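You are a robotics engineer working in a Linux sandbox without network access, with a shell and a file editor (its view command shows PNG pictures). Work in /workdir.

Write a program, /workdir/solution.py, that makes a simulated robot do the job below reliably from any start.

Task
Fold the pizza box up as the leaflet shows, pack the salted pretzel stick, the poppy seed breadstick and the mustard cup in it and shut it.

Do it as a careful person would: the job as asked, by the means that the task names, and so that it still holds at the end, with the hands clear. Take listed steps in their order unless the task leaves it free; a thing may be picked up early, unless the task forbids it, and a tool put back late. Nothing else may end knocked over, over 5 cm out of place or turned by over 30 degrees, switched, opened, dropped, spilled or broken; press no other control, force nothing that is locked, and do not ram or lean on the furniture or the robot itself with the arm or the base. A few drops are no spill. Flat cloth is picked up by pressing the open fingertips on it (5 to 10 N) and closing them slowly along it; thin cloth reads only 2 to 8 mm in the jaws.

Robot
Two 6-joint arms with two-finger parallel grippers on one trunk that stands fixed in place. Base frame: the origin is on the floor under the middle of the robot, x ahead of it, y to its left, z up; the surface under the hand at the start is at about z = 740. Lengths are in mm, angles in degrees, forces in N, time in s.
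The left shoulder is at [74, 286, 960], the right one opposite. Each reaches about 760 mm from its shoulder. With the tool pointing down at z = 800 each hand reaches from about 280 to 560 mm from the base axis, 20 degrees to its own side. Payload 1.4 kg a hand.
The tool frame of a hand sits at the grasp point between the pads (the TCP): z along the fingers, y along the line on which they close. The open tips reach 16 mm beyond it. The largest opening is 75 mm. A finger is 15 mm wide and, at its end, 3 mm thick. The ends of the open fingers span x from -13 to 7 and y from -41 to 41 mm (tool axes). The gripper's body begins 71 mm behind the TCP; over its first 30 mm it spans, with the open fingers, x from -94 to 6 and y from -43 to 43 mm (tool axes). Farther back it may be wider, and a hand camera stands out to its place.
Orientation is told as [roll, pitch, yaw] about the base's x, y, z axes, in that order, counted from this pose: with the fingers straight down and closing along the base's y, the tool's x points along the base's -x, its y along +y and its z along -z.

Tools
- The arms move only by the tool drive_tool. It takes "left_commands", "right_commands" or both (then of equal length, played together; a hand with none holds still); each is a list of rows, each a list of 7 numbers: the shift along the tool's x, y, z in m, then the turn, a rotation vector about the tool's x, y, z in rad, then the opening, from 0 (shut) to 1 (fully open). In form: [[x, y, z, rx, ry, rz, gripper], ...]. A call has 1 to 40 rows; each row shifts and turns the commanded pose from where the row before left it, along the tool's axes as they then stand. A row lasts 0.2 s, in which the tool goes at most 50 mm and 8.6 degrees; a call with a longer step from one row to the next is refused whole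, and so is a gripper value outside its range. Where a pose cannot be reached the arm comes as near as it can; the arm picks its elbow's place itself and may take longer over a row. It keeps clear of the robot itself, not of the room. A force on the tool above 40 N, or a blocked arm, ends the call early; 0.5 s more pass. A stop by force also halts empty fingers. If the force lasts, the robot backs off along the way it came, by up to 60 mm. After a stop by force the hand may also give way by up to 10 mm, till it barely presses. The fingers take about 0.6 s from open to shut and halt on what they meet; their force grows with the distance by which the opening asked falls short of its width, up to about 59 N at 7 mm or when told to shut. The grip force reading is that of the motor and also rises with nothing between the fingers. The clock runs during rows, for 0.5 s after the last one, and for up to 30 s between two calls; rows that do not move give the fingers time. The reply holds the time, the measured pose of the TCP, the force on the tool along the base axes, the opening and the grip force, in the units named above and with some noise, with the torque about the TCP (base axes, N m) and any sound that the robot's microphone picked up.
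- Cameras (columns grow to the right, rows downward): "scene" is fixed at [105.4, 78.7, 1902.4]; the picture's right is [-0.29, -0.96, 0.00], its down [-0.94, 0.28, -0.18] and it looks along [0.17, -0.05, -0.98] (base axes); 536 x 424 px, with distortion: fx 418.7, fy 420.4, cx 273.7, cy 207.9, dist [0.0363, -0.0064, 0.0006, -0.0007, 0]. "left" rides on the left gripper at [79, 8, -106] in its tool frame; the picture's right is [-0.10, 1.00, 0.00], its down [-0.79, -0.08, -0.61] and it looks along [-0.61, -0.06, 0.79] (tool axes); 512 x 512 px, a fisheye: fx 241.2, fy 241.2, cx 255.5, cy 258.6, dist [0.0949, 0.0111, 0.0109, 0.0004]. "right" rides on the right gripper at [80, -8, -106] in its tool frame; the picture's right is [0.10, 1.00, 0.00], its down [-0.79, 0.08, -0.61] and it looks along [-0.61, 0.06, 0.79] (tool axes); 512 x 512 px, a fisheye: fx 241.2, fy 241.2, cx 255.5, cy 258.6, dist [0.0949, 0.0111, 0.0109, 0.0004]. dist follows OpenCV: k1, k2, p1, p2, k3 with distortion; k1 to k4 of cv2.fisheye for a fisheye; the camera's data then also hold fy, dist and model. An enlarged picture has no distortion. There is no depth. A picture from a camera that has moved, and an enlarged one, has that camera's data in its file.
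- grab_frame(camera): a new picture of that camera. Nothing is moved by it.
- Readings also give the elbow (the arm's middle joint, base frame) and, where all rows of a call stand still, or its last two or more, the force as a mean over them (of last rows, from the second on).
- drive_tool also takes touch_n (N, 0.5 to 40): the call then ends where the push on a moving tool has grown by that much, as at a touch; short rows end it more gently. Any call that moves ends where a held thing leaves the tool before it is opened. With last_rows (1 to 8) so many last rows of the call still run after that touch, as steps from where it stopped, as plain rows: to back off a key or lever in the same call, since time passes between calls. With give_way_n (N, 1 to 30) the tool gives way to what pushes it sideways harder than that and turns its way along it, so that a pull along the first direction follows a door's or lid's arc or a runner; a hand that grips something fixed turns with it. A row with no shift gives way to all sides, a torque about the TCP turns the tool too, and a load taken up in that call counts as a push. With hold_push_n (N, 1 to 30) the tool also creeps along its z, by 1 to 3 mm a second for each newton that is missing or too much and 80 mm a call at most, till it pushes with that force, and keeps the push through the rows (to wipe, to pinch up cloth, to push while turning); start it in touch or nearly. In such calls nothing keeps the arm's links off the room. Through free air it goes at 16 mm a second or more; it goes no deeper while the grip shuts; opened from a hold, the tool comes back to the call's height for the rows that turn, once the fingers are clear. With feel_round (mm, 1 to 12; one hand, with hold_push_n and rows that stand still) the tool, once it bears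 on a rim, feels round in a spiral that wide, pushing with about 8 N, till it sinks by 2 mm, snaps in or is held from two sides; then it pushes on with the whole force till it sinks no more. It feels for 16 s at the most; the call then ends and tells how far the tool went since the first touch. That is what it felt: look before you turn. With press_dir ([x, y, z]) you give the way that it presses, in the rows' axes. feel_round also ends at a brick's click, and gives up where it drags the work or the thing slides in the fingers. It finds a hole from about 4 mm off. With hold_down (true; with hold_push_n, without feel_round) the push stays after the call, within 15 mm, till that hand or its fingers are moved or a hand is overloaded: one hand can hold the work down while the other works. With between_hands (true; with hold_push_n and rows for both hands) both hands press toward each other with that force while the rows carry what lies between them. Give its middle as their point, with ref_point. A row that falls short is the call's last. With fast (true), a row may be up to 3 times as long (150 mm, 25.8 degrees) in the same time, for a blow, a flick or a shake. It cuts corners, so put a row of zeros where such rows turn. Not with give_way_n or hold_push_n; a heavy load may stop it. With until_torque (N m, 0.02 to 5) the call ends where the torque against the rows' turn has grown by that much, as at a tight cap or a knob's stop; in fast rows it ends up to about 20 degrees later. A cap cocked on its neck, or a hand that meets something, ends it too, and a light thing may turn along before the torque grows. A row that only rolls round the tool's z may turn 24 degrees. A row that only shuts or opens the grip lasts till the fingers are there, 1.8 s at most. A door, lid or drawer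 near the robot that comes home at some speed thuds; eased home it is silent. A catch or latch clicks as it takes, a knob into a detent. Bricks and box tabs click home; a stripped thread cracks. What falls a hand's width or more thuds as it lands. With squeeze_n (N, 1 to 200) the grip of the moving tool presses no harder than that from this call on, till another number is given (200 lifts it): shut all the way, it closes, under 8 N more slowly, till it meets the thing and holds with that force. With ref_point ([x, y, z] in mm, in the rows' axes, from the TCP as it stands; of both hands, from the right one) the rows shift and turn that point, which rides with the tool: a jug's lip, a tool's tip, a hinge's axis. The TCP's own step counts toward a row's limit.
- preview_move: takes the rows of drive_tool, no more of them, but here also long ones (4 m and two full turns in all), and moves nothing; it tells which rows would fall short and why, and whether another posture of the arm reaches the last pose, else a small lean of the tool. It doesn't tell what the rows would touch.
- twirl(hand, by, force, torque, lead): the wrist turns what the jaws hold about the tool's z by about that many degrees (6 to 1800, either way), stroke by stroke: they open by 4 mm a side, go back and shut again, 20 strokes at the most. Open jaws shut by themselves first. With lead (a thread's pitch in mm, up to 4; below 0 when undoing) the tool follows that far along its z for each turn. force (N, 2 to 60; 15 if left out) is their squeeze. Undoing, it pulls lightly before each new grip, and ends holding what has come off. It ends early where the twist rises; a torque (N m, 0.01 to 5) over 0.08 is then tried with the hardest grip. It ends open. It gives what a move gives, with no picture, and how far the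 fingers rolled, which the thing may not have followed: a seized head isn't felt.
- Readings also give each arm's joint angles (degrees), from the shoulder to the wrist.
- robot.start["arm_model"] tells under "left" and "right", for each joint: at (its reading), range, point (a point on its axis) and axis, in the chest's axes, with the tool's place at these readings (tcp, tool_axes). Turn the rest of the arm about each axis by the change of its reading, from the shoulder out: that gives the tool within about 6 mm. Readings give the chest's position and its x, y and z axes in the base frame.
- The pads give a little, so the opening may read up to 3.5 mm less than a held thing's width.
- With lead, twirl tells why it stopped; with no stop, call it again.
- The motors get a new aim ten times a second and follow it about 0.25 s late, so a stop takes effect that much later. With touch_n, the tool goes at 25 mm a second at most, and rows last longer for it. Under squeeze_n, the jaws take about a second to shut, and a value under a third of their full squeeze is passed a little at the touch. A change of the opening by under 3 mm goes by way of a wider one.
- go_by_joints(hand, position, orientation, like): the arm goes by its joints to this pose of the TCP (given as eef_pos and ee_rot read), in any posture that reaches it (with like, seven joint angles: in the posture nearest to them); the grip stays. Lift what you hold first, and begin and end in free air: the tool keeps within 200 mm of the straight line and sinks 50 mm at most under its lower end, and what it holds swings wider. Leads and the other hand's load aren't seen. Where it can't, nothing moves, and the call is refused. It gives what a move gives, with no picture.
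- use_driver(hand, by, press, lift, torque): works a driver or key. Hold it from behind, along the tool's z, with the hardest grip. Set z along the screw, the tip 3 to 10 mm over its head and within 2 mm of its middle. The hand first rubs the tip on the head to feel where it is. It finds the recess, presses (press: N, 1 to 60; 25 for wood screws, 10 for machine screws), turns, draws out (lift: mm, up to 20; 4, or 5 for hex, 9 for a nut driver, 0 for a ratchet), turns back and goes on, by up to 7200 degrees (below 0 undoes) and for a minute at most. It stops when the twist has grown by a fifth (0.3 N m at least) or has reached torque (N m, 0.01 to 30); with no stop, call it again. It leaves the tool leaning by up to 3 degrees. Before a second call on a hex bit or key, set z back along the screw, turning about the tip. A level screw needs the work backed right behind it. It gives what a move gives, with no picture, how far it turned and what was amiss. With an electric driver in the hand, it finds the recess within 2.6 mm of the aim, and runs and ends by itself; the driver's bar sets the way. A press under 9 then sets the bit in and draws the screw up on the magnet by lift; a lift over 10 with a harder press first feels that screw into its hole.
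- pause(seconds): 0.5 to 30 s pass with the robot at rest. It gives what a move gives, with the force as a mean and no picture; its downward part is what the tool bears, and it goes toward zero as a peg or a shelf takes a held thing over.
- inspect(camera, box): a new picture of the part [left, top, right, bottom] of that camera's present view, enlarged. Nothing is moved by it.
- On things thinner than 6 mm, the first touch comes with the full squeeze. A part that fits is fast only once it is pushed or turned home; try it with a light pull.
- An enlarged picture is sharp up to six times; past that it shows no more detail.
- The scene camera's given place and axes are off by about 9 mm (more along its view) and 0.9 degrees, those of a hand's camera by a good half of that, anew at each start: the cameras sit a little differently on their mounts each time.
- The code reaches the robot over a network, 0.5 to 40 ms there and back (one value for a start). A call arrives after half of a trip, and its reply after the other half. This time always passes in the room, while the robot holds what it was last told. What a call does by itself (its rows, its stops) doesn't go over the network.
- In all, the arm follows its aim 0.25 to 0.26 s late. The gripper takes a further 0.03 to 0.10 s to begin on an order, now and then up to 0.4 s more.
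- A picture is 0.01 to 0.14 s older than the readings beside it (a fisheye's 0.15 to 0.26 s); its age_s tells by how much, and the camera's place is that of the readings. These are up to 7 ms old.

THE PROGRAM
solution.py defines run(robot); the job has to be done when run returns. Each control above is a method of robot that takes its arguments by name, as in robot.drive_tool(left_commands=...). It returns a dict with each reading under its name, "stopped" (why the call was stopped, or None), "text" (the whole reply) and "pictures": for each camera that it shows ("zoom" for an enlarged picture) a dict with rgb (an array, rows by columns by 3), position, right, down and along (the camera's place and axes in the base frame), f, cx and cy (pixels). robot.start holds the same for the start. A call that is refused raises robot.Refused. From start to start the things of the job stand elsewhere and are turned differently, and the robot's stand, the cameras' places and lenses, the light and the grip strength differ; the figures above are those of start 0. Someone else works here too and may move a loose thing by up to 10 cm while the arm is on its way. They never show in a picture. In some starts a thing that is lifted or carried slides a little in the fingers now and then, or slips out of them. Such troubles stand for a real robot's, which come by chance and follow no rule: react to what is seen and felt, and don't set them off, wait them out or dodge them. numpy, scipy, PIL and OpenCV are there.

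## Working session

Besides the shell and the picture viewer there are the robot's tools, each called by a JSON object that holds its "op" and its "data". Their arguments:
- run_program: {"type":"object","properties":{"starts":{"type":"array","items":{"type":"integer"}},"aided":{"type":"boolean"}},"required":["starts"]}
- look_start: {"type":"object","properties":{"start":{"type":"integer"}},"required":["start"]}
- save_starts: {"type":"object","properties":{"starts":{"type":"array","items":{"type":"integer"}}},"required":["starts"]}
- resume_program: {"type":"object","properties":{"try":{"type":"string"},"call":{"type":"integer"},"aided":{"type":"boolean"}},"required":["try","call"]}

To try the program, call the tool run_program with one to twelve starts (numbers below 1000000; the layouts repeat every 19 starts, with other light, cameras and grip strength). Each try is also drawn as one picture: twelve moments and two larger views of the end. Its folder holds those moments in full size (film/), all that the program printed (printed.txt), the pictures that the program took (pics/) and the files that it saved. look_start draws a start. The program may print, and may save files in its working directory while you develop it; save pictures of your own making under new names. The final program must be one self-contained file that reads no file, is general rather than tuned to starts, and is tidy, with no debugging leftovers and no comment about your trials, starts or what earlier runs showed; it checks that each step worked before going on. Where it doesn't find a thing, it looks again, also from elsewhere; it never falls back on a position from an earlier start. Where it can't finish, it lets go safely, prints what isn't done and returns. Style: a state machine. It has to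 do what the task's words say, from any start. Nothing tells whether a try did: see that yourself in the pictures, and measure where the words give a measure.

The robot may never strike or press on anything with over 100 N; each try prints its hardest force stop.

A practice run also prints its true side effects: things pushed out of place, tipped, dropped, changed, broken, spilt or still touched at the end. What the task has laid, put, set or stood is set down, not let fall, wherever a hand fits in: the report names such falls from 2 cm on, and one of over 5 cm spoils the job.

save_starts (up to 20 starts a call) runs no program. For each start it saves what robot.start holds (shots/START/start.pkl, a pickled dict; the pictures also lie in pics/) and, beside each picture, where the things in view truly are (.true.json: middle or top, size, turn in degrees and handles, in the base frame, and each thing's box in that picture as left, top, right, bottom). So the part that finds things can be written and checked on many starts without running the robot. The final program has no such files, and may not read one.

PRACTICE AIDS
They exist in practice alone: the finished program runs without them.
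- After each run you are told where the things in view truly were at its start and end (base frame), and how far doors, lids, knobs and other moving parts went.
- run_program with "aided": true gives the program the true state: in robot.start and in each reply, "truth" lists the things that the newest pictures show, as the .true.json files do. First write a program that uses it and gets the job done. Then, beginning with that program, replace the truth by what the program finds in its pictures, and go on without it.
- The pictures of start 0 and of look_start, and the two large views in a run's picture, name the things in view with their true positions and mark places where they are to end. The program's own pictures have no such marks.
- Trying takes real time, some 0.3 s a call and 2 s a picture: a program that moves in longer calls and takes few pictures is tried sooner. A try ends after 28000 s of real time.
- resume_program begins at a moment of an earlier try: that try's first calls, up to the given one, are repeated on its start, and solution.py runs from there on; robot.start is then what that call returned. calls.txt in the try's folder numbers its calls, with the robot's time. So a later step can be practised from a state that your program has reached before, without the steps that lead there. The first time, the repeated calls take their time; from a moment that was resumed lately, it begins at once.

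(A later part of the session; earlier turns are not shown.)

```bash
cd /workdir && cat src/h_job.py
```

```text
# ---------------------------------------------------------------- the job

UPRIGHT, FLAP_FOLDED = 68, 58
LOCKED = dict.fromkeys([*SIDES, 'near front ear', 'far front ear', 'front wall', 'wall top', 'inner wall'], 89.5)


class Job(Hands):
    """The state machine: each state looks at the work, does what is still missing and names the next state."""

    def __init__(self, robot):
        super().__init__(robot)
        self.tries = Counter()
        self.packed = []

    def attempt(self, what, limit=3):
        """Counts a try at a step and gives up after too many."""
        self.tries[what] += 1
        if self.tries[what] > limit:
            raise GiveUp(f'could not {what}')

    def bring_to(self, wish, slack=(12, 20, 6)):
        """Moves the box to a spot unless it is there; tells whether it had to."""
        spot = self.table.spot(self.box, *wish)
        if self.box.near(spot, slack):
            return False
        self.attempt('move the box', 10)
        standing = [side for side in SIDES if self.box.angles[side] > UPRIGHT]
        if self.clicks >= 2:
            self.take_box()
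            self.swing_box(spot, 0)
            self.leave_box()
        elif standing:
            self.carry(standing[-1 if self.box.pose[0] < 335 else 0], spot)
        else:
            self.drag(spot)
        return True

    def present_lid(self):
        """Holds the box tipped so that the rear hand can work on its lid, and looks how the lid stands."""
        self.take_box()
        lid, spot = self.box.lid_angle(), self.table.spot(self.box.folded({'back wall': 60}), *WING_SPOT)
        self.swing_box(spot.folded(self.box.angles).tipped(np.clip(62 - lid, 0, 40)), np.clip(60 - lid, 0, 35))
        self.expect('back wall', self.box.angles['back wall'], -16 if lid < 15 else 2, 56)
        self.look_along_lid()

    def set_box_down(self):
        self.swing_box(self.table.spot(self.box, *PACK_SPOT), self.box.tip and 22)

    def survey(self):
        """finding the flat box"""
        self.attempt('measure the flat box', 4)
        left, right = self.arms.values()
        self.park(left, right)
        sighting = max((find_blank(self.picture(camera)) for camera in ('scene', *HANDS)), key=lambda s: s.agreement)
        self.box, shots, fingertips = sighting.box, {}, {}
        for arm in left, right:
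            shots[arm] = self.sight_from(arm, SURVEY)
            fingertips[arm] = self.sight_fingertips(arm)
            self.park(arm)
        shots[left] += self.sight_from(left, SURVEY[:1])
        if min(map(len, shots.values())) < 6:
            return self.survey
        self.box, cals, misses = calibrate(self.box, shots, fingertips)
        if max(np.percentile(misses, 80), misses[len(shots[left]) - 1]) > 7:
            return self.survey
        for arm, cal in cals:
            arm.recalibrate(cal)
        self.table = Table(self.box, [sighting for _, sighting in shots[left] + shots[right]])
        self.front, self.rear = (right, left)[::self.box.lid_side]
        return self.fold_sides

    def fold_sides(self):
        """folding the side walls"""
        self.look_over_box()
        flat = [side for side in SIDES if self.box.angles[side] < UPRIGHT]
        if not flat:
            return self.fold_ears
        side = flat[-1] if self.box.world(vec(-148, -50, 0))[0] < 228 else flat[0]
        far = side == 'far side'
        wish, slack = FAR_SIDE_SPOT if far else WORK_SPOT, (12, 20, 6)
        if len(flat) == 2:
            wish, slack = np.clip(self.box.unmirrored(*self.box.pose), *FIRST_SPOTS), (35, 75, 9)
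        if self.bring_to(wish, slack):
            return self.fold_sides
        self.attempt(f'fold the {side}', 7)
        u = np.clip(45 + .75 * (self.table.edge - self.box.pose[0]), -30, 20) if far else 50
        self.hold(self.rear, vec(u, 55, 3), vec(.1, -.62, -1), 22, X * (3 if far else -3))
        self.look(self.front)
        if self.box.angles[side] < 7:
            self.pinch_up(side)
        else:
            self.sweep_over(side, .4 if far else .2)
        self.release(self.rear)
        return self.fold_sides

    def fold_ears(self):
        """folding the four ears in"""
        self.look_over_box()
        if self.bring_to(WORK_SPOT):
            return self.fold_ears
        for end, sense, enough in ('back', 1, 88), ('front', -1, UPRIGHT):
            ears = [ear for ear in (f'far {end} ear', f'near {end} ear') if self.box.angles[ear] < enough]
            if ears:
                self.attempt(f'fold the {end} ears')
                worker, holder = (self.rear, self.front)[::sense]
                self.hold(holder, vec(0, -50 * sense, 3), vec(.1, .4 * sense, -1), 12)
                for ear in ears:
                    self.crease_ear(worker, ear)
                self.release(holder)
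                return self.fold_ears
        return self.fold_front_wall

    def fold_front_wall(self):
        """folding the front wall over the ears"""
        if self.clicks >= 2:
            self.box, self.unsure = self.box.folded(LOCKED), {}
            return self.fold_back_wall
        self.look_over_box()
        upright, curl = self.box.angles['front wall'], self.box.angles['wall top'] + self.box.angles['inner wall']
        if self.bring_to(WORK_SPOT):
            return self.fold_front_wall
        if upright < 11 and curl < 40:
            self.attempt('start the front wall')
            self.crease_front_wall()
            return self.fold_front_wall
        self.hold(self.rear, vec(-10, 75, 3), vec(.1, -.7, -1), 18 if curl < 40 else 14)
        self.look(self.front)
        if curl < 40:
            self.attempt('curl the front wall')
            self.curl_front_wall()
        elif upright < 80:
            self.attempt('roll the inner wall over', 4)
            self.roll_inner_wall()
            self.seat_tabs()
        else:
            self.attempt('seat the tabs')
            self.move({self.front: [on_front_wall(self.box, 50, 80, step=FREE),
                                    on_front_wall(self.box, 50, -10, step=12)]})
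            self.seat_tabs()
        self.release(self.rear)
        return self.fold_front_wall

    def fold_back_wall(self):
        """folding the back wall"""
        self.present_lid()
        if self.box.angles['back wall'] > 25:
            return self.fold_wings
        self.attempt('fold the back wall')
        self.crease_back_wall()
        return self.fold_back_wall

    def fold_wings(self):
        """folding the lid's wings"""
        self.present_lid()
        wings = [wing for wing in WINGS if self.box.angles[wing] < 80]
        if not wings:
            self.park(self.rear)
            return self.fold_flap
        self.attempt(f'fold the {wings[0]}')
        self.crease_wing(wings[0])
        return self.fold_wings

    def fold_flap(self):
        """folding the lid's flap"""
        self.take_box()
        self.set_box_down()
        self.expect('back wall', self.box.angles['back wall'], 20, 56)
        self.look_over_box()
        if self.box.angles['flap'] >= FLAP_FOLDED:
            self.leave_box()
            return self.pack
        self.attempt('fold the flap')
        self.crease_flap()
        return self.fold_flap

    def pack(self):
        """packing the box"""
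        self.expect('back wall', self.box.angles['back wall'], 10, 46)
        if len(self.packed) == len(THINGS):
            return self.shut
        thing = THINGS[len(self.packed)]
        self.attempt(f'pack the {thing.name}', 7)
        self.look_over_box()
        if not self.holding and self.bring_to(self.pack_spot, (25, 40, 10)):
            return self.pack
        self.park(*self.free_arms())
        if not self.holding:
            self.pick_up(*self.seek(thing), thing)
        if self.holding and self.put_down(*self.holding):
            self.packed.append(thing)
            self.pack_spot = PACK_SPOT
        return self.pack

    def shut(self):
        """shutting the lid"""
        self.look_over_box()
        flattest = min('flap', *WINGS, key=self.box.angles.get)
        if self.box.angles[flattest] < 38:
            if self.box.lid_angle() > 150:
                raise GiveUp(f'the {flattest} lies on top of a wall')
            return self.fold_wings
        if self.box.lid_angle() > 174:
            return self.let_go
        if self.bring_to(PACK_SPOT, (25, 40, 10)):
            return self.shut
        self.attempt('shut the lid', 4)
        self.tuck_flap(self.lower_lid())
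        return self.shut

    def recover(self, upset):
        """Frees the hands that hold nothing, and finds a lost box from above."""
        self.resync()
        for arm in self.arms.values():
            if arm.width < 3:
                self.holding.pop(arm, None)
            opening = OPEN if self.pressing and arm.width > 1 else min(OPEN, arm.width + 20)
            arm.goal = arm.goal._replace(opening=0 if arm in self.holding else opening)
        if self.box and 'box' not in self.holding.values():
            self.box = self.box.tipped(0)
        holder = self.pressing[:1]
        for arm in holder:
            self.move({arm: [arm.goal._replace(opening=0, force=-10 * Z, at=TIP * Z)]})
        for arm in [arm for arm in self.free_arms() if arm not in holder] + holder:
            self.move({arm: [arm.goal] * 2})
            self.release(arm, (30 * Z - 50 * arm.goal.R[:, 2]) * (arm.goal.p[2] < 960))
        self.resync()
        if isinstance(upset, Lost):
            self.park(*self.free_arms())
            self.box = search(self.box, [self.picture('scene')], 270, 60, self.unsure)

    def let_go(self):
        """setting down what is held and taking the hands clear"""
        for arm in self.pressing[::-1]:
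            self.release(arm)
        if self.holding.get(self.front) == 'box':
            self.park(self.rear)
            self.set_box_down()
            self.leave_box()
        for arm in list(self.holding):
            self.put_back(arm)
        self.park(*self.arms.values())

    def report(self, state, reason):
        stages = [self.survey, self.fold_sides, self.fold_ears, self.fold_front_wall, self.fold_back_wall,
                  self.fold_wings, self.fold_flap, self.pack, self.shut]
        undone = stages[stages.index(state):] if state in stages else [state]
        print(f'Stopped: {reason}. Not done: {"; ".join(stage.__doc__ for stage in undone)}.')

    def work(self):
        state, upset = self.survey, None
        while state:
            try:
                if upset:
                    self.attempt(f'finish {state.__doc__}', 6)
                    self.recover(upset)
                state, upset = state(), None
            except (Upset, self.robot.Refused, ValueError, cv2.error) as error:
                upset = error
            except GiveUp as reason:
                self.report(state, reason)
                state = None if state == self.let_go else self.let_go


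def run(robot):
    Job(robot).work()
```

```bash
cd /workdir && cat src/b_motion.py; cat dev/probe.py
```

```text
# ---------------------------------------------------------------- arms

SHOULDER = {'left': vec(60, 300, 960), 'right': vec(60, -300, 960)}
STIFFNESS = np.radians([80, 80, 80, 10, 10, 10])   # N m per degree
FRICTION_LAG = vec(.2, .48, .4, .3, .32, .28)      # degrees
FLEX = vec(.05, .05, .05, .45, .7, .5)             # degrees per N m that the readings miss
JOINT_LIMIT = vec(148, 118, 174, 88.5, 88.5, 118)
MAX_LEAD = 115                                     # mm by which a command may lie beyond the tool
TIP = 15.5
OPEN = 75.0
FREE = 34                                          # mm per row in free air

# Where the TCP truly is to be, the opening, the force that the tool point `at` is to exert,
# and how many mm a row may cover on the way there.
Goal = namedtuple('Goal', 'p R opening force at step', defaults=(ZERO, ZERO, 30))


def chain(hand, q):
    """TCP, tool axes and the (point, axis) of each joint."""
    p, R = SHOULDER[hand], rz(q[0])
    joints = [(p, Z)]
    for link, angle in ((vec(20, 0, 0), q[1]), (vec(0, 0, 264), q[2]), (vec(-60, 0, 245), q[3])):
        p = p + R @ link
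        joints.append((p, R[:, 1]))
        R = R @ ry(angle)
    p = p + R[:, 2] * 73.9
    joints.append((p, -R[:, 0]))
    R = R @ rx(-q[4])
    joints.append((p, -R[:, 2]))
    R = R @ rz(-q[5])
    return p + R @ vec(44, 0, 166.7), R, joints


def solve_joints(hand, p, R):
    """Joint angles for a pose, and the room left to the nearest limit (about degrees)."""
    wrist = p - R @ vec(44, 0, 166.7) - SHOULDER[hand]
    q1 = atand(wrist[1], wrist[0])
    out, across, z = vec(cosd(q1), sind(q1), 0), vec(-sind(q1), cosd(q1), 0), R[:, 2]
    link = unit(z - across * (across @ z))
    reach = wrist - 73.9 * link - 20 * out
    bend = np.degrees(np.arccos(np.clip((reach @ reach - 264 ** 2 - 252.2 ** 2) / (528 * 252.2), -1, .99)))
    q2 = atand(reach @ out, reach[2]) - atand(252.2 * sind(bend), 264 + 252.2 * cosd(bend))
    q3 = bend + 13.78
    side = cross(link, across)
    q = vec(q1, q2, q3, atand(link @ out, link[2]) % 360 - q2 - q3, np.degrees(np.arcsin(across @ z)),
            atand(cross(side, R[:, 0]) @ z, -side @ R[:, 0]))
    return q, min((513 - norm(reach)) / 3, *(JOINT_LIMIT - abs(q)))


def jacobian(joints, point):
    """Joint torques (N m) per newton at a point."""
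    return np.array([cross(axis, point - origin) for origin, axis in joints]) / 1000


def true_pose(hand, cal, q):
    """Tool pose at joint readings q; cal holds joint offsets, sag and the shoulder's error."""
    _, R, joints = chain(hand, q)
    at = [origin for origin, _ in joints]
    masses = (((at[1] + at[2]) / 2, 1.4), ((at[2] + at[3]) / 2, 1.0),
              ((at[3] + at[4]) / 2 + joints[4][1] * 40, .45), (at[4] + R[:, 2] * 50, 1.0))
    q = q + cal[:6]
    for i in range(1, 5):
        lever = sum(m * (c - at[i]) for c, m in masses[i - 1:])
        q[i] += cal[5 + i] * cross(lever, joints[i][1])[2] * .00981
    p, R, _ = chain(hand, q)
    base = turn(cal[13:16])
    return base @ (p - SHOULDER[hand]) + SHOULDER[hand] + cal[10:13], base @ R


def blend(a, b, t):
    R = a.R @ turn(turn_of(a.R.T @ b.R) * t)
    return Goal(a.p + (b.p - a.p) * t, R, a.opening + (b.opening - a.opening) * t,
                a.force + (b.force - a.force) * t, a.at + (b.at - a.at) * t)


def raised(goal, lift, **changes):
    return goal._replace(p=goal.p + lift * Z, **changes)


class Arm:
    """Turns true goals into commands, allowing for the soft joints and their friction."""

    def __init__(self, hand, reply):
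        self.hand = hand
        self.side = 1 if hand == 'left' else -1
        self.cal = np.r_[np.zeros(6), FLEX[1:5], np.zeros(12)]
        self.cast = np.zeros(2)   # of the camera's colours
        self.read(reply)
        self.command, self.adrift = self.reading, False
        self.restart(self.width)
        (p, R), picture = self.reading, reply['pictures'][hand]
        self.mount = R.T @ (picture['position'] - p), R.T @ camera_axes(picture)

    def read(self, reply):
        R = Rotation.from_euler('xyz', reply[self.hand + '_ee_rot'], degrees=True).as_matrix()
        self.reading = vec(*reply[self.hand + '_eef_pos']), R * vec(-1, 1, -1)
        self.q = solve_joints(self.hand, *self.reading)[0]
        self.width = reply[self.hand + '_grip_width']

    def restart(self, opening):
        """Drops the planned way and takes the present pose as the goal."""
        self.q_command = solve_joints(self.hand, *self.command)[0]
        self.q_wanted = self.q
        self.heading = np.zeros(6)
        self.goal = Goal(*true_pose(self.hand, self.cal, self.q), opening)

    def recalibrate(self, cal):
        self.cal = cal
        self.goal = Goal(*true_pose(self.hand, cal, self.q_wanted), self.goal.opening)

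    def load(self):
        """Joint torques by which the arm presses on something."""
        return STIFFNESS * (self.q_command - FRICTION_LAG * self.heading - self.q)

    def pose(self):
        """Where the tool truly is."""
        return true_pose(self.hand, self.cal, self.q - FLEX * self.load())

    def camera(self, cal, p, R):
        """Place and axes of the hand's camera at a tool pose."""
        return p + R @ (self.mount[0] + cal[16:19]), R @ turn(cal[19:]) @ self.mount[1]

    def lag(self):
        """How far the working point of the tool is from its goal."""
        p, R = self.pose()
        return self.goal.p - p + (self.goal.R - R) @ self.goal.at

    def aim(self, goal):
        """Joint command for a goal, and its room to the limits."""
        p, R = goal.p, goal.R
        q, room = solve_joints(self.hand, p, R)
        for _ in range(2):
            p_true, R_true = true_pose(self.hand, self.cal, q)
            p_read, R_read, _ = chain(self.hand, q)
            q, room = solve_joints(self.hand, p + p_read - p_true, R @ R_true.T @ R_read)
        p, R, joints = chain(self.hand, q)
        J = jacobian(joints, p + R @ goal.at)
        lead = (1 / STIFFNESS + FLEX) * (J @ goal.force)
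        q = q + lead * min(1, MAX_LEAD / (norm(J.T @ np.radians(lead)) * 1000 + 1e-6))
        return np.clip(q, -JOINT_LIMIT, JOINT_LIMIT), min(room, q[2] - 22, *(JOINT_LIMIT - abs(q)))

    def outward(self, point):
        return unit((point - SHOULDER[self.hand]) * (1, 1, 0))

    def within_reach(self, goal):
        """The goal with the fingers leaning outward by as much as it takes to reach it."""
        axis = cross(self.outward(goal.p), Z)
        for lean in range(0, 50, 4):
            R = turn(axis * lean) @ goal.R
            leaning = goal._replace(p=goal.p + (goal.R - R) @ goal.at, R=R)
            if self.aim(leaning)[1] > 2:
                return leaning
        return goal

    def path(self, goals):
        """(joints, opening) for each row of a way through the goals: straight, or by the joints in free air."""
        rows = []
        for goal in goals:
            start = self.goal
            (first, _), (last, room) = self.aim(start), self.aim(goal)
            if room < -3:
                raise Upset(f'the {self.hand} hand cannot reach {goal.p.round()}')
            count = int(np.ceil(max(norm(goal.p - start.p) / goal.step, norm(turn_of(start.R.T @ goal.R)) / 7,
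                                    norm(goal.force - start.force) / 7, 1e-6,
                                    abs(last - first).max() / 8 * (goal.step == FREE))))
            for t in np.arange(1, count + 1) / count:
                stage = blend(start, goal, t)
                rows.append((first + (last - first) * t if goal.step == FREE else self.aim(stage)[0], stage.opening))
            self.goal = goal
        return rows

    def commands(self, q, opening):
        """Commanded poses, one for each row, that take the arm to these joint angles."""
        self.heading = np.clip(self.heading + (q - self.q_wanted) / .3, -1, 1)
        self.q_wanted = q
        start, self.q_command = self.q_command, q + FRICTION_LAG * self.heading
        (p0, R0, _), (p, R, _) = chain(self.hand, start), chain(self.hand, self.q_command)
        count = int(max(norm(p - p0) / 40, norm(turn_of(R0.T @ R)) / 8.2, norm(self.q_command - start) / 20)) + 1
        count += count > 1
        return [Goal(*chain(self.hand, start + (self.q_command - start) * (i + 1) / count)[:2], opening)
                for i in range(count)]

    def rows(self, commands):
        """The rows of drive_tool that lead through these commanded poses."""
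        rows, (p0, R0) = [], self.command
        for p, R, opening, *_ in commands:
            rows.append([*(R0.T @ (p - p0) / 1000).tolist(), *np.radians(turn_of(R0.T @ R)).tolist(),
                         float(np.clip(opening / OPEN, 0, 1))])
            p0, R0 = p, R
        return rows


class Body:
    """Both arms behind one way of moving."""

    def __init__(self, robot):
        self.robot = robot
        self.reply = robot.start
        self.arms = {hand: Arm(hand, robot.start) for hand in HANDS}
        self.clicks = 0

    def ask(self, control, **arguments):
        reply = getattr(self.robot, control)(**arguments)
        self.clicks += reply['text'].count('click')
        return reply

    def do(self, control, **arguments):
        self.reply = self.ask(control, **arguments)
        for arm in self.arms.values():
            arm.read(self.reply)

    def wait(self, seconds):
        self.do('pause', seconds=seconds)

    def resync(self):
        """Makes the commands agree with where the arms are after a stop."""
        for hand, arm in self.arms.items():
            if arm.adrift:
                arm.command = arm.reading
                with suppress(self.robot.Refused):
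                    self.do('go_by_joints', hand=hand, position=self.reply[hand + '_eef_pos'],
                            orientation=self.reply[hand + '_ee_rot'])
                    arm.adrift = bool(self.reply['stopped'])
            arm.restart(arm.goal.opening)

    def move(self, ways, **options):
        """Moves arms through their goals together."""
        paths = {arm: arm.path(goals) for arm, goals in ways.items()}
        length = max(map(len, paths.values()))
        index = 0
        while index < length:
            batch = {arm: [] for arm in paths}
            size = 0
            while index < length and size < 30:
                for arm, path in paths.items():
                    batch[arm] += arm.commands(*path[min(index, len(path) - 1)])
                size = max(map(len, batch.values()))
                for commands in batch.values():
                    commands += commands[-1:] * (size - len(commands))
                index += 1
            self.do('drive_tool', **self.cleared(batch), **options)
            for arm, commands in batch.items():
                arm.command = commands[-1][:2]
                arm.q_command = solve_joints(arm.hand, *arm.command)[0]
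            if self.reply['stopped'] or 'hand out' in self.reply['text']:
                for arm in self.arms.values() if self.reply['stopped'] else batch:
                    arm.adrift = True
                reason = self.reply['stopped'] or 'a pose was out of reach'
                raise (Slip if 'left the tool' in reason else Upset)(reason)

    def cleared(self, batch):
        """Rows for these commands; those that would come too near the trunk are moved off it."""
        def rows(margin):
            return {arm.hand + '_commands': arm.rows([each._replace(p=each.p - margin * X) for each in commands])
                    for arm, commands in batch.items()}

        for _ in range(12):
            text = self.ask('preview_move', **rows(5))['text']
            short = re.search(r'(left|right) hand would fall short: row ([\d, ]+) \(row \d+: ([^;]*)', text)
            if not short:
                return rows(0)
            if 'body' not in short[3]:
                break
            commands = batch[self.arms[short[1]]]
            for i in map(int, short[2].split(',')):
                commands[i - 1] = commands[i - 1]._replace(p=commands[i - 1].p + 6 * X)
        raise Upset(text)


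def run(robot):
    print(' | '.join(l for l in robot.start['text'].split('\n') if not any(w in l for w in ('chest','elbow','joint angles','torque','grasp_f'))))
```

```bash
cd /workdir && sed -n 1,400p src/g_hands.py
```

```text
# ---------------------------------------------------------------- handwork

# Poses from which a hand sights the blank: the fingertips' x, their way toward the hand's own side and their
# height, the lean of the fingers in these first two directions, and the camera's bearing.
SURVEY = [(390, 60, 160, 0, -.2, 0), (290, 60, 260, .3, -.4, 0), (300, 40, 100, .1, -.3, -40),
          (340, 30, 110, -.15, -1, 0), (440, 60, 110, .35, -.3, 10), (380, 100, 110, .05, .55, 0),
          (390, 110, 130, .1, .25, 60), (450, 130, 100, 0, -.35, 90), (290, 110, 100, -.1, -.1, 90),
          (350, 170, 240, .2, -.4, 130)]
# The way of the finger that rolls the inner wall down: its v and z, the opening, the tilt, and its force in v and z.
ROLL = [(-65, 79, 53, 43, 3, 0), (-60, 69, 51, 31, 2.5, -1.5), (-58, 58, 49, 18, 1.5, -4), (-58, 50, 48, 9, 0, -8),
        (-61, 42, 46, 6, -2, -10), (-66, 33, 40, 4, -3, -9), (-73, 25, 32, 2, -2, -6), (-80, 19, 24, 0, -1, -4),
        (-80, 12, 24, 0, 0, -4), (-80, 7, 24, 0, 0, -4)]
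# The lid's angle before the flap is tucked in, and the angles of both in the stages of tucking.
AJAR = 66
TUCK = [(68,), (69, 80), (69, 92)], [(70, 100), (70, 106)], [(74, 106), (78, 106)], [(80, 106), (82, 104)]
# Places (x, and the way toward its own side) from which a hand looks for the things to pack.
LOOKOUTS = [(370, 430), (470, 480), (260, 340), (480, 320), (300, 570)]
# Poses of the box (x, y, yaw; lid on the left) at which the hands reach their work best.
FAR_SIDE_SPOT, WORK_SPOT, WING_SPOT, PACK_SPOT = (352, -50, -3), (385, -58, 0), (380, -70, 35), (380, -55, -4)
FIRST_SPOTS = (330, -110, -5), (425, -20, 8)
SPARE_SPOTS = [(x, y, yaw) for x in (380, 340, 420) for yaw in (-4, 14) for y in (-55, -120, 10, -180)]


def between(first, last, step):
    """Evenly spaced values after the first and up to the last."""
    return np.linspace(first, last, int(abs(last - first) / step) + 2)[1:]


def on_front_wall(box, opening=0, lift=0, press=0, **how):
    """Goal for a grip on the middle of the finished front wall."""
    return box.goal(vec(5, -98, 22 + lift), .4 * X - Z, -X, opening, force=-Z * press, **how)


class Hands(Body):
    """The single looks, holds and folds that the job is made of."""

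    def __init__(self, robot):
        super().__init__(robot)
        self.box = self.table = None
        self.front = self.rear = None   # the arms at the front wall's end and at the lid's end
        self.unsure = {}                # the angles to try at the next look, for the creases last worked on
        self.holding = {}               # what each arm has in its fingers: 'box' or a Load
        self.pressing = []              # the arms that hold the box down
        self.pack_spot = PACK_SPOT

    # Looking

    def picture(self, camera, cast=(0, 0)):
        return View(self.ask('grab_frame', camera=camera)['pictures'][camera], cast)

    def view(self, arm):
        """A new picture from a hand, with the camera at its calibrated place."""
        view, pose = self.picture(arm.hand, arm.cast), arm.pose()
        view.p, view.R = arm.camera(arm.cal, *pose)
        view.hide_hand(*pose, arm.width)
        return view

    def go(self, goals):
        """Takes arms through free air to these goals and lets them come to rest."""
        self.move({arm: [arm.within_reach(goal)._replace(step=FREE)] * 3 for arm, goal in goals.items()})

    def free_arms(self):
        return [arm for arm in self.arms.values() if arm not in self.holding]

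    def park(self, *arms):
        self.go({arm: Goal(vec(230, arm.side * 480, 1030), axes(-Z, rz(arm.side * 30) @ -X), OPEN) for arm in arms})

    def sight_from(self, arm, poses):
        """Joint readings and sighting at each of these poses that shows the blank well."""
        frame = Box(0, np.clip(self.box.world(40 * Y)[1], -60, 60), 90 - 90 * arm.side)
        shots, casts = [], []
        for *point, ahead, aside, bearing in poses:
            self.go({arm: frame.goal(point, vec(ahead, aside, -1), rz(-bearing) @ -X, 0)})
            view = self.view(arm)
            shots.append((arm.q, sight_blank(view, self.box, 90, 12)))
            casts.append(arm.cast + colour_cast(view, self.box))
            arm.cast = np.median(casts, axis=0)
        return [(q, sighting) for q, sighting in shots if sighting.agreement > .65]

    def sight_fingertips(self, arm):
        for v in sorted((0, 60, 240), key=lambda v: abs(self.box.world(v * Y)[1] - 100 * arm.side)):
            self.go({arm: self.box.goal(vec(-50, v, 55), -Z, -X, OPEN)})
            view = View(self.ask('inspect', camera=arm.hand, box=FINGERTIP_FRAME)['pictures']['zoom'])
            pixels = find_fingertips(view)
            if len(pixels) == 2:
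                return view, pixels, arm.width
        raise Upset(f'the {arm.hand} fingertips are not in sight')

    def look(self, *arms):
        """Brings the box's pose and the creases last worked on up to date."""
        box = track(self.box, [self.view(arm) for arm in arms], self.unsure)
        if not box:
            raise Lost('the box is not in sight')
        self.box, self.unsure = box, {}

    def look_over_box(self):
        box = self.box
        u = np.clip(box.pose[0], 330, 420) - box.pose[0]
        goals = {self.front: box.goal(vec(u, -140, 160), vec(0, .25, -1), -X, 0),
                 self.rear: box.goal(vec(u, 140, 160), vec(0, -.25, -1), -X, 0)}
        if box.angles['back wall'] > 12:
            goals[self.rear] = box.goal(vec(u + 40, 230, 300), vec(.1, -.3, -1), -X, 0)
        goals = {arm: goal for arm, goal in goals.items() if arm not in self.holding}
        self.go(goals)
        if not self.holding and any(arm.adrift for arm in goals):
            self.resync()
        self.look(*goals)

    def expect(self, name, angle, lowest, highest):
        """Notes the angle at which a crease should come to rest, and the range in which to look for it."""
        self.box = self.box.folded({name: angle})
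        self.unsure[name] = np.arange(lowest, highest + 1, 6.0)

    # Holding

    def hold(self, arm, point, fingers, force, bias=ZERO, slack=10):
        """Presses the shut fingertips on a point of the box."""
        def above(lift, **how):
            return self.box.goal(point + lift * Z, fingers, -X, 0, **how)

        fingers = arm.within_reach(above(75)).R[:, 2] @ self.box.axes
        self.move({arm: [above(75, step=FREE), above(7, step=20), above(0, step=2), above(0, force=-Z * force),
                         above(0, force=bias - Z * force)]})
        if abs(arm.lag()[2]) > slack:
            raise Upset(f'the {arm.hand} hand did not land where it should')
        self.pressing.append(arm)

    def release(self, arm, way=75 * Z):
        """Eases a hand's push off and draws it back."""
        self.pressing = [other for other in self.pressing if other is not arm]
        eased = arm.goal._replace(p=arm.pose()[0], force=ZERO, step=20)
        self.move({arm: [eased, arm.within_reach(eased._replace(p=eased.p + way))]})

    def grip(self, arm, goal, thickness=3):
        """Goes to a goal with open fingers and shuts them on card."""
        closing = [goal._replace(opening=thickness + (goal.opening - thickness) * share) for share in (.55, .22, .06)]
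        self.move({arm: [goal._replace(step=16), *closing] + [goal._replace(opening=0)] * 2}, squeeze_n=200)
        if not thickness * .3 < arm.width < thickness + 6:
            raise Upset(f'the {arm.hand} hand missed the card')

    def persist(self, goals, **options):
        """Moves the front hand on even where springy card leaves its fingers, while the rear hand holds the box."""
        ways, pressing = {self.front: goals}, self.rear.goal
        for _ in range(3):
            with suppress(Slip):
                return self.move(ways, **options)
            self.resync()
            ways[self.rear] = [pressing]
        return self.move(ways, **options)

    def drag(self, spot):
        """Slides the flat blank toward a spot under a fingertip of each hand; they go further since they slip."""
        ways = {}
        for arm, v in (self.front, -60), (self.rear, 240):
            point = vec(np.clip(380 - self.box.world(v * Y)[0], -60, 60), v, 3)
            self.hold(arm, point, .1 * X - Z, 7)
            way = spot.world(point) - self.box.world(point)
            pulling = arm.goal._replace(force=way / (norm(way) + 10) * 3.5 - 7 * Z)
            ways[arm] = [pulling, pulling._replace(p=pulling.p + 1.15 * way, step=norm(way) / 12 + .1)]
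        self.move(ways)
        self.box = spot
        for arm in ways:
            self.release(arm)

    def carry(self, side, spot):
        """Slides the box to a spot by one of its side walls."""
        def on_wall(box, opening, lift=0, **how):
            hinge, up, _ = box.folded({side: 85}).hinge(side, -45)
            return box.goal(hinge + up * 24 + lift * Z, Y * (.5 if side == 'far side' else .1) - up, -Y, opening, **how)

        self.park(self.rear)
        self.move({self.front: [on_wall(self.box, 45, 60, step=FREE)]})
        self.grip(self.front, on_wall(self.box, 45))
        self.box = spot
        self.move({self.front: [on_wall(spot, 0, step=12)]})
        self.move({self.front: [on_wall(spot, 45)] * 2 + [on_wall(spot, 45, 60)]})

    def take_box(self):
        """Grips the finished front wall."""
        if self.front not in self.holding:
            self.look_over_box()
            self.park(self.rear)
            self.move({self.front: [on_front_wall(self.box, 50, 80, step=FREE)]})
            self.grip(self.front, on_front_wall(self.box, 50), 10)
            self.holding[self.front] = 'box'

    def swing_box(self, spot, tip):
        """Takes the held box to a spot, tipped on the way so that its lid passes over everything."""
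        way = [on_front_wall(box.tipped(tip), lift=3) for box in (self.box, spot)]
        if self.box.near(spot, 8):
            way = []
        self.move({self.front: way + [on_front_wall(spot), on_front_wall(spot, press=5)]})
        self.box = spot

    def leave_box(self):
        self.holding.clear()
        self.move({self.front: [self.front.goal._replace(force=ZERO, opening=40)] * 2})
        self.release(self.front)

    # Side walls and ears

    def pinch_up(self, side):
        """Starts a flat side wall: one finger pins the base while the other lifts the wall's edge."""
        box, arm = self.box, self.front
        hinge, out, _ = box.folded({side: 0}).hinge(side, -55)
        edge, push = hinge + out * WALL - 1.5 * Z, -17 * Z - 5.5 * out

        def fingers(tilt):
            return out * sind(tilt) - Z * cosd(tilt)

        def at_edge(gap, lift, **how):
            return box.goal(edge + out * gap + lift * Z, fingers(-4), -Y, OPEN, out, **how)

        def pinning(span, tilt, width, lift=0, **how):
            return box.goal(edge - out * span + (3 + lift) * Z, fingers(tilt), -Y, width, -out, **how)

        self.expect(side, 10, 0, 30)
        self.move({arm: [at_edge(6, 60, step=FREE), at_edge(6, 8, step=20), at_edge(6, 0, step=2.7, force=-1.5 * Z),
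                         *[at_edge(0, 0, step=3, force=-2 * Z - 4 * out)] * 2, pinning(76, -3.5, OPEN, force=push)]})
        self.move({arm: [pinning(76, -3.5, 73, force=push, opening=0)] * 4}, squeeze_n=14)
        span, way = arm.width + 2, []
        for angle in np.linspace(4, 30, 8):
            x, z = arm.width + WALL * (cosd(angle) - 1), WALL * sind(angle) - 3
            way.append(pinning(span, atand(z, x), np.hypot(x, z), force=push + out * angle / 12, opening=0))
        if arm.width > 45:
            self.move({arm: way})
            self.wait(2)
        self.move({arm: [pinning(span, 20, OPEN), pinning(span, 20, OPEN, 10), pinning(span, 0, OPEN, 60)]})

    def sweep_over(self, side, lean):
        """Hooks one finger under a started side wall and folds it far over, so that it stays upright."""
        box, arm, start = self.box, self.front, self.box.angles[side]
        hinge, out, _ = box.folded({side: 0}).hinge(side, -45)

        def behind(angle, radius=WALL, gap=0, lift=0, along=0, across=0, **how):
            _, up, inward = box.folded({side: angle}).hinge(side)
            tilt = np.interp(angle, (50, 100), (-12, 0))
            depth = np.interp(angle, (35, 60, 85, 105), (min(20, WALL * sind(start) - 1), 18, 18, 0))
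            return box.goal(hinge + up * radius - inward * 1.5 + out * gap + lift * Z,
                            out * sind(tilt) - Z * cosd(tilt) + Y * lean, -Y, 50, out, depth,
                            inward * across - up * along, **how)

        self.expect(side, 80, 0, 96)
        self.move({arm: [behind(start, gap=6, lift=45, step=FREE), behind(start, gap=6, lift=6, step=12),
                         behind(start, gap=6, step=3), behind(start, along=4.5, step=3)]})
        self.move({arm: [behind(a, along=np.interp(a, (25, 70), (4.5, 0)),
                                across=min(.27 * (a - start), np.interp(a, (50, 75), (5.5, 5))))
                         for a in between(start, 82, 7)]})
        self.move({arm: [behind(a, np.interp(a, (85, 105), (WALL, 40.5)), across=np.interp(a, (90, 135), (5, 7.5)))
                         for a in np.linspace(92, 135, 7)]})
        self.wait(7)
        self.move({arm: [behind(a, 41.5) for a in (130, 115, 100, 85, 70)] + [behind(70, lift=40)]})

    def crease_ear(self, arm, ear):
        """Pushes an ear far over; the push grows where the finger lags."""
        box, start = self.box, max(0, self.box.angles[ear])
        side, end = (1 if 'far' in ear else -1), (1 if 'back' in ear else -1)
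        furthest, extra = 145 + 10 * end, 0.0

        def behind(angle, gap=7, lift=0, push=0, **how):
            hinge, along, inward = box.folded({ear: angle}).hinge(ear, side * 128)
            camera = -X - Y * end * (side < 0) * np.interp(angle, (20, 100), (1.2, 0))
            return box.goal(hinge + along * 41 - inward * gap + lift * Z, vec(.15 * (side > 0), -end * .2, -1),
                            camera, 0, force=inward * push, **how)

        self.expect(ear, 90, 0, 120)
        self.move({arm: [behind(start, 24, 45, step=FREE), behind(start, 24, step=15), behind(start)]})
        for stage in np.array_split(between(start, furthest, 14), 3):
            for _ in range(4):
                self.move({arm: [behind(a, push=min(1.1, (a - start) / 10) + extra) for a in stage]})
                stage = stage[-1:]
                if box.axes @ box.folded({ear: stage[0]}).hinge(ear)[2] @ arm.lag() < 8:
                    break
                extra += .8
        self.wait(4.5 + 1.5 * end)
        self.move({arm: [behind(a) for a in between(furthest, 85, 20)] + [behind(70, lift=45)]})

    # Front wall

    def crease_front_wall(self):
        """Starts the front crease by tipping the tray up while the front wall is held down."""
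        box, arm = self.box, self.rear
        hinge, up, _ = box.folded({'near side': 88}).hinge('near side', 55)

        def on_wall(tip, opening=0, lift=0, **how):
            return box.tipped(tip).goal(hinge + up * 24 + lift * Z, rx(-30) @ -up, Y, opening, **how)

        self.expect('front wall', 19, 0, 42)
        self.hold(self.front, vec(-5, -124, 3), vec(.05, .75, -1), 18)
        self.move({arm: [on_wall(0, 45, 70, step=FREE)]})
        self.grip(arm, on_wall(0, 45))
        self.move({arm: [on_wall(tip, force=3 * Z) for tip in np.linspace(4, 38, 7)]})
        self.wait(6)
        self.move({arm: [on_wall(28), on_wall(20)]})
        self.release(self.front, -120 * self.front.goal.R[:, 2])
        self.move({arm: [on_wall(tip) for tip in (14, 8, 4, 0, 0)] + [on_wall(0, 45)] * 2 + [on_wall(0, 45, 70)]})

    def curl_front_wall(self):
        """Forks the started front wall up, grips the inner wall and creases the wall's top."""
        box, arm, start = self.box, self.front, self.box.angles['front wall']

        def inner_wall(angle, curl):
            state = box.folded({'front wall': angle, 'wall top': curl * .94, 'inner wall': curl * .06})
            return state.hinge('inner wall')

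        def fork(angle, gap=0, lift=0, **how):
            hinge, out, inward = inner_wall(angle, 0)
            force = inward * min(2.6, (angle - start) * .1) - out * np.interp(angle, (20, 50), (2.5, 0))
            return box.goal(hinge + out * 50.4 - inward * 1.5 - Y * gap + lift * Z,
                            rx(min(90 - angle, 40)) @ -Z + .1 * X, -X, 36, -Y, 22, force * (gap == 0), **how)

        def gripping(angle, curl, push=0, opening=0, back=0):
            hinge, out, _ = inner_wall(angle, curl)
            return box.goal(hinge + out * (back - 6.5), .1 * X - out, -X, opening, force=rx(-angle) @ Z * push, step=12)

        self.expect('front wall', 35, 6, 60)
        self.expect('wall top', 58, 0, 78)
        self.move({arm: [fork(start, 45, 45, step=FREE), fork(start, 14, step=12), fork(start, step=4),
                         *map(fork, between(start, 52, 6))]})
        closing = (24, 30), (14, 20), (12, 10), *[(12, 0)] * 3, *[(0, 0)] * 3
        self.move({arm: [gripping(52, 6, 2.4, opening, back) for opening, back in closing]}, squeeze_n=200)
        if arm.width < 1:
            raise Upset('the fingers missed the inner wall')
        self.move({arm: [gripping(angle, 12, 2) for angle in (60, 68, 76, 84, 88)]})
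        self.wait(3)
        for angle, curl in (60, 50), (35, 85), (22, 106):
            self.move({arm: [gripping(angle, curl, -4.5)]})
        self.wait(6)
        self.move({arm: [gripping(30, 90, -2), gripping(40, 68), *[gripping(40, 68, 0, 40)] * 2,
                         gripping(40, 68, 0, 40, 75)]})

    def roll_inner_wall(self):
        """One finger keeps the front wall upright while the other rolls the inner wall down over the ears."""
        box, arm, start, trim = self.box, self.front, self.box.angles['front wall'], 0.0

        def outside(angle, push=0, back=0, lift=0, **how):
            hinge, up, inward = box.folded({'front wall': angle}).hinge('front wall')
            return box.goal(hinge + up * 41 - inward * 1.5 + rx(53) @ Z * back + lift * Z, rx(53) @ -Z, -X, OPEN, -Y,
                            force=inward * push, **how)

        self.expect('front wall', 89, 35, 95)
        self.expect('wall top', 90, 54, 90)
        self.expect('inner wall', 89, 5, 113)
        self.move({arm: [outside(start, back=100, lift=50, step=FREE), outside(start - 9, back=80),
                         outside(start - 9, step=12),
                         *(outside(angle, (angle - start) * .06) for angle in np.linspace(start, 80, 7))]})
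        rolling = [box.goal(vec(0, v, z), rx(tilt) @ -Z, -X, opening, Y, force=vec(0, *force), step=9)
                   for v, z, opening, tilt, *force in ROLL]
        for goal in outside(88, 3.2), *rolling:
            for _ in range(3):
                self.persist([goal._replace(force=goal.force + box.axes[:, 1] * trim)])
                _, lag, ahead = arm.lag() @ box.axes
                if ahead > 5:
                    break
                trim = np.clip(trim + .12 * lag, -2, 2)
                if abs(lag) < 2:
                    break

    def seat_tabs(self):
        """With the fingers astride the double wall: squeezes it, strokes the tabs into the slots, presses them home."""
        box, arm, stroke = self.box, self.front, vec(0, -5.5, -4)

        def astride(z, opening, **how):
            return box.goal(vec(0, -98, z), -Z, -X, opening, **how)

        self.persist([box.goal(vec(0, -103, 11), -Z, -X, width, -Y, opening=0) for width in (16, 10, 10, 10, 10)],
                     squeeze_n=200)
        self.wait(2)
        self.persist([astride(11, 25)] * 2 + [astride(11, opening) for opening in (25, 12, 0, 0, 0)])
        self.persist([astride(11, 0, force=stroke)])
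        self.persist([box.goal(vec(0, -93, 9), -Z, -X, width, Y, force=stroke, opening=30)
                      for width in (8, 8, 14, 22, 30, 30, 30, 30, 30)])
        self.persist([astride(8, 30), astride(8, 55), astride(8, OPEN), astride(80, OPEN)])
        self.hold(arm, vec(0, -98.5, 55), -Z, 20)
        self.wait(5)
        self.release(arm, 50 * Z)

    # Back wall and lid

    def crease_back_wall(self):
        """Takes the flap of the tipped box and raises the lid while the tray is laid flat."""
        box, front, rear, start = self.box, self.front, self.rear, self.box.angles['back wall']

        def on_flap(tip, angle, opening=0, back=0, push=0, **how):
            state = box.tipped(tip).folded({'back wall': angle})
            hinge, out, inward = state.hinge('lid', -30)
            return state.goal(hinge + out * (168 + back), -out, -X, opening, force=inward * push, **how)

        def together(first, last, push):
            stages = np.linspace(first, last, 9)[1:]
            self.move({front: [on_front_wall(box.tipped(tip), press=5) for tip, _ in stages],
                       rear: [on_flap(*stage, push=push) for stage in stages]})

        self.move({rear: [on_flap(box.tip, start, OPEN, 95, step=FREE)]})
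        self.grip(rear, on_flap(box.tip, start, OPEN))
        self.expect('back wall', 40, 0, 60)
        together((box.tip, start), (0, 65), 1)
        self.move({rear: [on_flap(0, angle, push=1) for angle in (72, 79, 86, 91)]})
        self.wait(6)
        together((0, 91), (24, 42), 0)
```

```bash
cd /workdir && cat > dev/probe.py <<'E'
def run(robot):
    print(' | '.join(l for l in robot.start['text'].split('\n') if not any(w in l for w in ('chest','elbow','torque','grasp_f'))))
E
cp dev/probe.py solution.py
```

```text
(no output)
```

{"op": "resume_program", "data": {"try": "106_start96", "call": 302}}

```text
start 96: the program ran to its end; ended at 357 s after 0 calls; force stops 0; side effects: snack box front is still touched; snack box left side is still touched; picture: runs/107_start96/film.png
truly, at the start (base frame, mm): pizza box middle [328.0, -178.0, 741.0], turned 3.0 degrees; salted pretzel stick middle [377.0, -477.0, 766.0], turned 18.0 degrees; pizza box inside top [328.0, -176.0, 743.0], turned 3.0 degrees; poppy seed breadstick middle [396.0, -544.0, 766.0], turned 13.0 degrees; mustard cup middle [423.0, 388.0, 755.0], turned -149.0 degrees; pizza box inner wall middle [337.0, -362.0, 741.0], turned to 0.0 degrees (shut 90.0, open 0.0); pizza box wall top middle [336.0, -334.0, 741.0], turned to -0.0 degrees (shut 90.0, open 0.0); pizza box back wall middle [322.0, -51.0, 741.0], turned to -0.0 degrees (shut 90.0, open 0.0); pizza box lid middle [317.0, 71.0, 741.0], turned to 0.0 degrees (shut 90.0, open 0.0); pizza box front wall middle [334.0, -305.0, 741.0], turned to -0.0 degrees (shut 90.0, open 0.0); pizza box left back ear middle [201.0, -57.0, 741.0], turned to 0.0 degrees (shut 90.0, open 0.0); pizza box left lid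 wing middle [204.0, 69.0, 741.0], turned to 0.0 degrees (shut 90.0, open 0.0); pizza box left front ear middle [213.0, -311.0, 741.0], turned to -0.0 degrees (shut 90.0, open 0.0); white serving board middle [386.0, -511.0, 746.0], turned -74.0 degrees; pizza box right lid wing middle [429.0, 80.0, 741.0], turned to 0.0 degrees (shut 90.0, open 0.0); pizza box right back ear middle [444.0, -45.0, 741.0], turned to 0.0 degrees (shut 90.0, open 0.0)
truly, at the end (base frame, mm): pizza box middle [410.0, -82.0, 802.0], turned 5.0 degrees; salted pretzel stick middle [377.0, -477.0, 766.0], turned 18.0 degrees; pizza box inside top [410.0, -82.0, 805.0], turned 5.0 degrees; poppy seed breadstick middle [396.0, -544.0, 766.0], turned 13.0 degrees; mustard cup middle [423.0, 388.0, 755.0], turned -149.0 degrees; pizza box front wall middle [419.0, -189.0, 741.0], turned to 36.9 degrees (shut 90.0, open 0.0); pizza box wall top middle [421.0, -217.0, 741.0], turned to 0.3 degrees (shut 90.0, open 0.0); pizza box left back ear middle [336.0, -26.0, 883.0], turned to 90.7 degrees (shut 90.0, open 0.0); pizza box inner wall middle [423.0, -246.0, 742.0], turned to -0.0 degrees (shut 90.0, open 0.0); pizza box left side middle [314.0, -105.0, 823.0], turned to 87.6 degrees (shut 90.0, open 0.0); pizza box left front ear middle [350.0, -185.0, 763.0], turned to 82.9 degrees (shut 90.0, open 0.0); pizza box right front ear middle [496.0, -179.0, 767.0], turned to 78.4 degrees (shut 90.0, open 0.0); pizza box back wall middle [402.0, 20.0, 878.0], turned to -2.6 degrees (shut 90.0, open 0.0); pizza box right side middle [516.0, -88.0, 822.0], turned to 71.2 degrees (shut 90.0, open 0.0); pizza box right back ear middle [483.0, -20.0, 886.0], turned to 95.6 degrees (shut 90.0, open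 0.0); pizza box left lid wing middle [282.0, 116.0, 947.0], turned to 0.0 degrees (shut 90.0, open 0.0)
truly, parts that move: pizza box inner wall turns from 90 (shut) to 0 (open) degrees: 0 at the start, 0 to 0 on the way, -0 at the end; pizza box wall top turns from 90 (shut) to 0 (open) degrees: -0 at the start, -0 to 0.3 on the way, 0.3 at the end; pizza box back wall turns from 90 (shut) to 0 (open) degrees: -0 at the start, -2.6 to 0.2 on the way, -2.6 at the end; pizza box lid turns from 90 (shut) to 0 (open) degrees: 0 at the start, -0.1 to 0 on the way, -0 at the end; pizza box front wall turns from 90 (shut) to 0 (open) degrees: -0 at the start, -0 to 36.9 on the way, 36.9 at the end; pizza box left back ear turns from 90 (shut) to 0 (open) degrees: 0 at the start, 0 to 154.4 on the way, 90.7 at the end; pizza box left lid wing turns from 90 (shut) to 0 (open) degrees: 0 at the start, 0 to 0 on the way, 0 at the end; pizza box left front ear turns from 90 (shut) to 0 (open) degrees: -0 at the start, -0 to 141.7 on the way, 82.9 at the end
time: 356.6 | left_eef_pos: [301.5, -81.4, 876.3] | left_ee_rot: [5.7, 2.9, -89.2] | left_ft_force: [-4.8, 7.5, -3.6] | left_grip_width: 1.9 | left_joint angles: [62.5, 55.3, 0.0, 47.8, 76.9, 96.4, -26.9] | left hand out of reach, approached as far as the arm can: row 13 (row 13: the arm would meet the other arm; short by 3.0 mm and 2.0 degrees) | right_eef_pos: [410.8, -194.7, 748.7] | right_ee_rot: [35.0, -4.6, 3.2] | right_ft_force: [-0.2, -0.2, 19.5] | right_grip_width: 0.0 | right_joint angles: [1.7, 45.9, 0.0, 104.0, 26.6, 54.9, -1.8] | left joints allow a turn about the tool's z of: [90.0, 0.0]
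```

{"op": "resume_program", "data": {"try": "106_start96", "call": 309}}

```text
start 96: the program ran to its end; ended at 361 s after 0 calls; force stops 0; side effects: snack box front is still touched; picture: runs/108_start96/film.png
truly, at the start (base frame, mm): pizza box middle [328.0, -178.0, 741.0], turned 3.0 degrees; salted pretzel stick middle [377.0, -477.0, 766.0], turned 18.0 degrees; pizza box inside top [328.0, -176.0, 743.0], turned 3.0 degrees; poppy seed breadstick middle [396.0, -544.0, 766.0], turned 13.0 degrees; mustard cup middle [423.0, 388.0, 755.0], turned -149.0 degrees; pizza box inner wall middle [337.0, -362.0, 741.0], turned to 0.0 degrees (shut 90.0, open 0.0); pizza box wall top middle [336.0, -334.0, 741.0], turned to -0.0 degrees (shut 90.0, open 0.0); pizza box back wall middle [322.0, -51.0, 741.0], turned to -0.0 degrees (shut 90.0, open 0.0); pizza box lid middle [317.0, 71.0, 741.0], turned to 0.0 degrees (shut 90.0, open 0.0); pizza box front wall middle [334.0, -305.0, 741.0], turned to -0.0 degrees (shut 90.0, open 0.0); pizza box left back ear middle [201.0, -57.0, 741.0], turned to 0.0 degrees (shut 90.0, open 0.0); pizza box left lid wing middle [204.0, 69.0, 741.0], turned to 0.0 degrees (shut 90.0, open 0.0); pizza box left front ear middle [213.0, -311.0, 741.0], turned to -0.0 degrees (shut 90.0, open 0.0); white serving board middle [386.0, -511.0, 746.0], turned -74.0 degrees; pizza box right lid wing middle [429.0, 80.0, 741.0], turned to 0.0 degrees (shut 90.0, open 0.0); pizza box right back ear middle [444.0, -45.0, 741.0], turned to 0.0 degrees (shut 90.0, open 0.0)
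truly, at the end (base frame, mm): pizza box middle [408.0, -62.0, 742.0], turned 5.0 degrees; salted pretzel stick middle [377.0, -477.0, 766.0], turned 18.0 degrees; pizza box inside top [408.0, -60.0, 744.0], turned 5.0 degrees; mustard cup middle [423.0, 388.0, 755.0], turned -149.0 degrees; pizza box front wall middle [419.0, -188.0, 741.0], turned to 0.3 degrees (shut 90.0, open 0.0); pizza box wall top middle [421.0, -217.0, 741.0], turned to 0.4 degrees (shut 90.0, open 0.0); pizza box inner wall middle [423.0, -246.0, 742.0], turned to -0.0 degrees (shut 90.0, open 0.0); pizza box left front ear middle [343.0, -171.0, 772.0], turned to 80.3 degrees (shut 90.0, open 0.0); pizza box right front ear middle [494.0, -159.0, 775.0], turned to 78.3 degrees (shut 90.0, open 0.0); pizza box left side middle [307.0, -70.0, 767.0], turned to 77.8 degrees (shut 90.0, open 0.0); pizza box left back ear middle [327.0, 30.0, 774.0], turned to 90.5 degrees (shut 90.0, open 0.0); pizza box right side middle [513.0, -53.0, 766.0], turned to 71.2 degrees (shut 90.0, open 0.0); pizza box back wall middle [398.0, 65.0, 742.0], turned to -0.8 degrees (shut 90.0, open 0.0); pizza box right back ear middle [478.0, 40.0, 776.0], turned to 95.5 degrees (shut 90.0, open 0.0); pizza box left lid wing middle [276.0, 181.0, 742.0], turned to 0.0 degrees (shut 90.0, open 0.0); pizza box lid middle [388.0, 187.0, 742.0], turned to 0.4 degrees (shut 90.0, open 0.0)
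truly, parts that move: pizza box inner wall turns from 90 (shut) to 0 (open) degrees: 0 at the start, 0 to 0 on the way, -0 at the end; pizza box wall top turns from 90 (shut) to 0 (open) degrees: -0 at the start, -0 to 0.4 on the way, 0.4 at the end; pizza box back wall turns from 90 (shut) to 0 (open) degrees: -0 at the start, -2.6 to -0 on the way, -0.8 at the end; pizza box lid turns from 90 (shut) to 0 (open) degrees: 0 at the start, -1.4 to 0.4 on the way, 0.4 at the end; pizza box front wall turns from 90 (shut) to 0 (open) degrees: -0 at the start, -0 to 37 on the way, 0.3 at the end; pizza box left back ear turns from 90 (shut) to 0 (open) degrees: 0 at the start, 0 to 90.7 on the way, 90.5 at the end; pizza box left lid wing turns from 90 (shut) to 0 (open) degrees: 0 at the start, 0 to 0 on the way, 0 at the end; pizza box left front ear turns from 90 (shut) to 0 (open) degrees: -0 at the start, -0 to 82.9 on the way, 80.3 at the end
time: 361.3 | left_eef_pos: [301.9, -83.3, 899.3] | left_ee_rot: [6.8, 1.1, -89.2] | left_ft_force: [0.5, -3.0, -0.3] | left_grip_width: 74.6 | left_joint angles: [62.6, 53.0, 0.0, 46.6, 78.3, 96.5, -26.8] | left hand out of reach, approached as far as the arm can: row 3 (row 3: the arm would meet the other arm; short by 20.0 mm and 2.0 degrees) | right_eef_pos: [410.4, -192.8, 750.4] | right_ee_rot: [35.7, -4.7, 3.2] | right_ft_force: [1.4, -0.6, 12.9] | right_grip_width: 0.0 | right_joint angles: [1.8, 45.7, 0.0, 104.2, 26.4, 54.2, -1.7] | left joints allow a turn about the tool's z of: [90.0, 0.0]
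```

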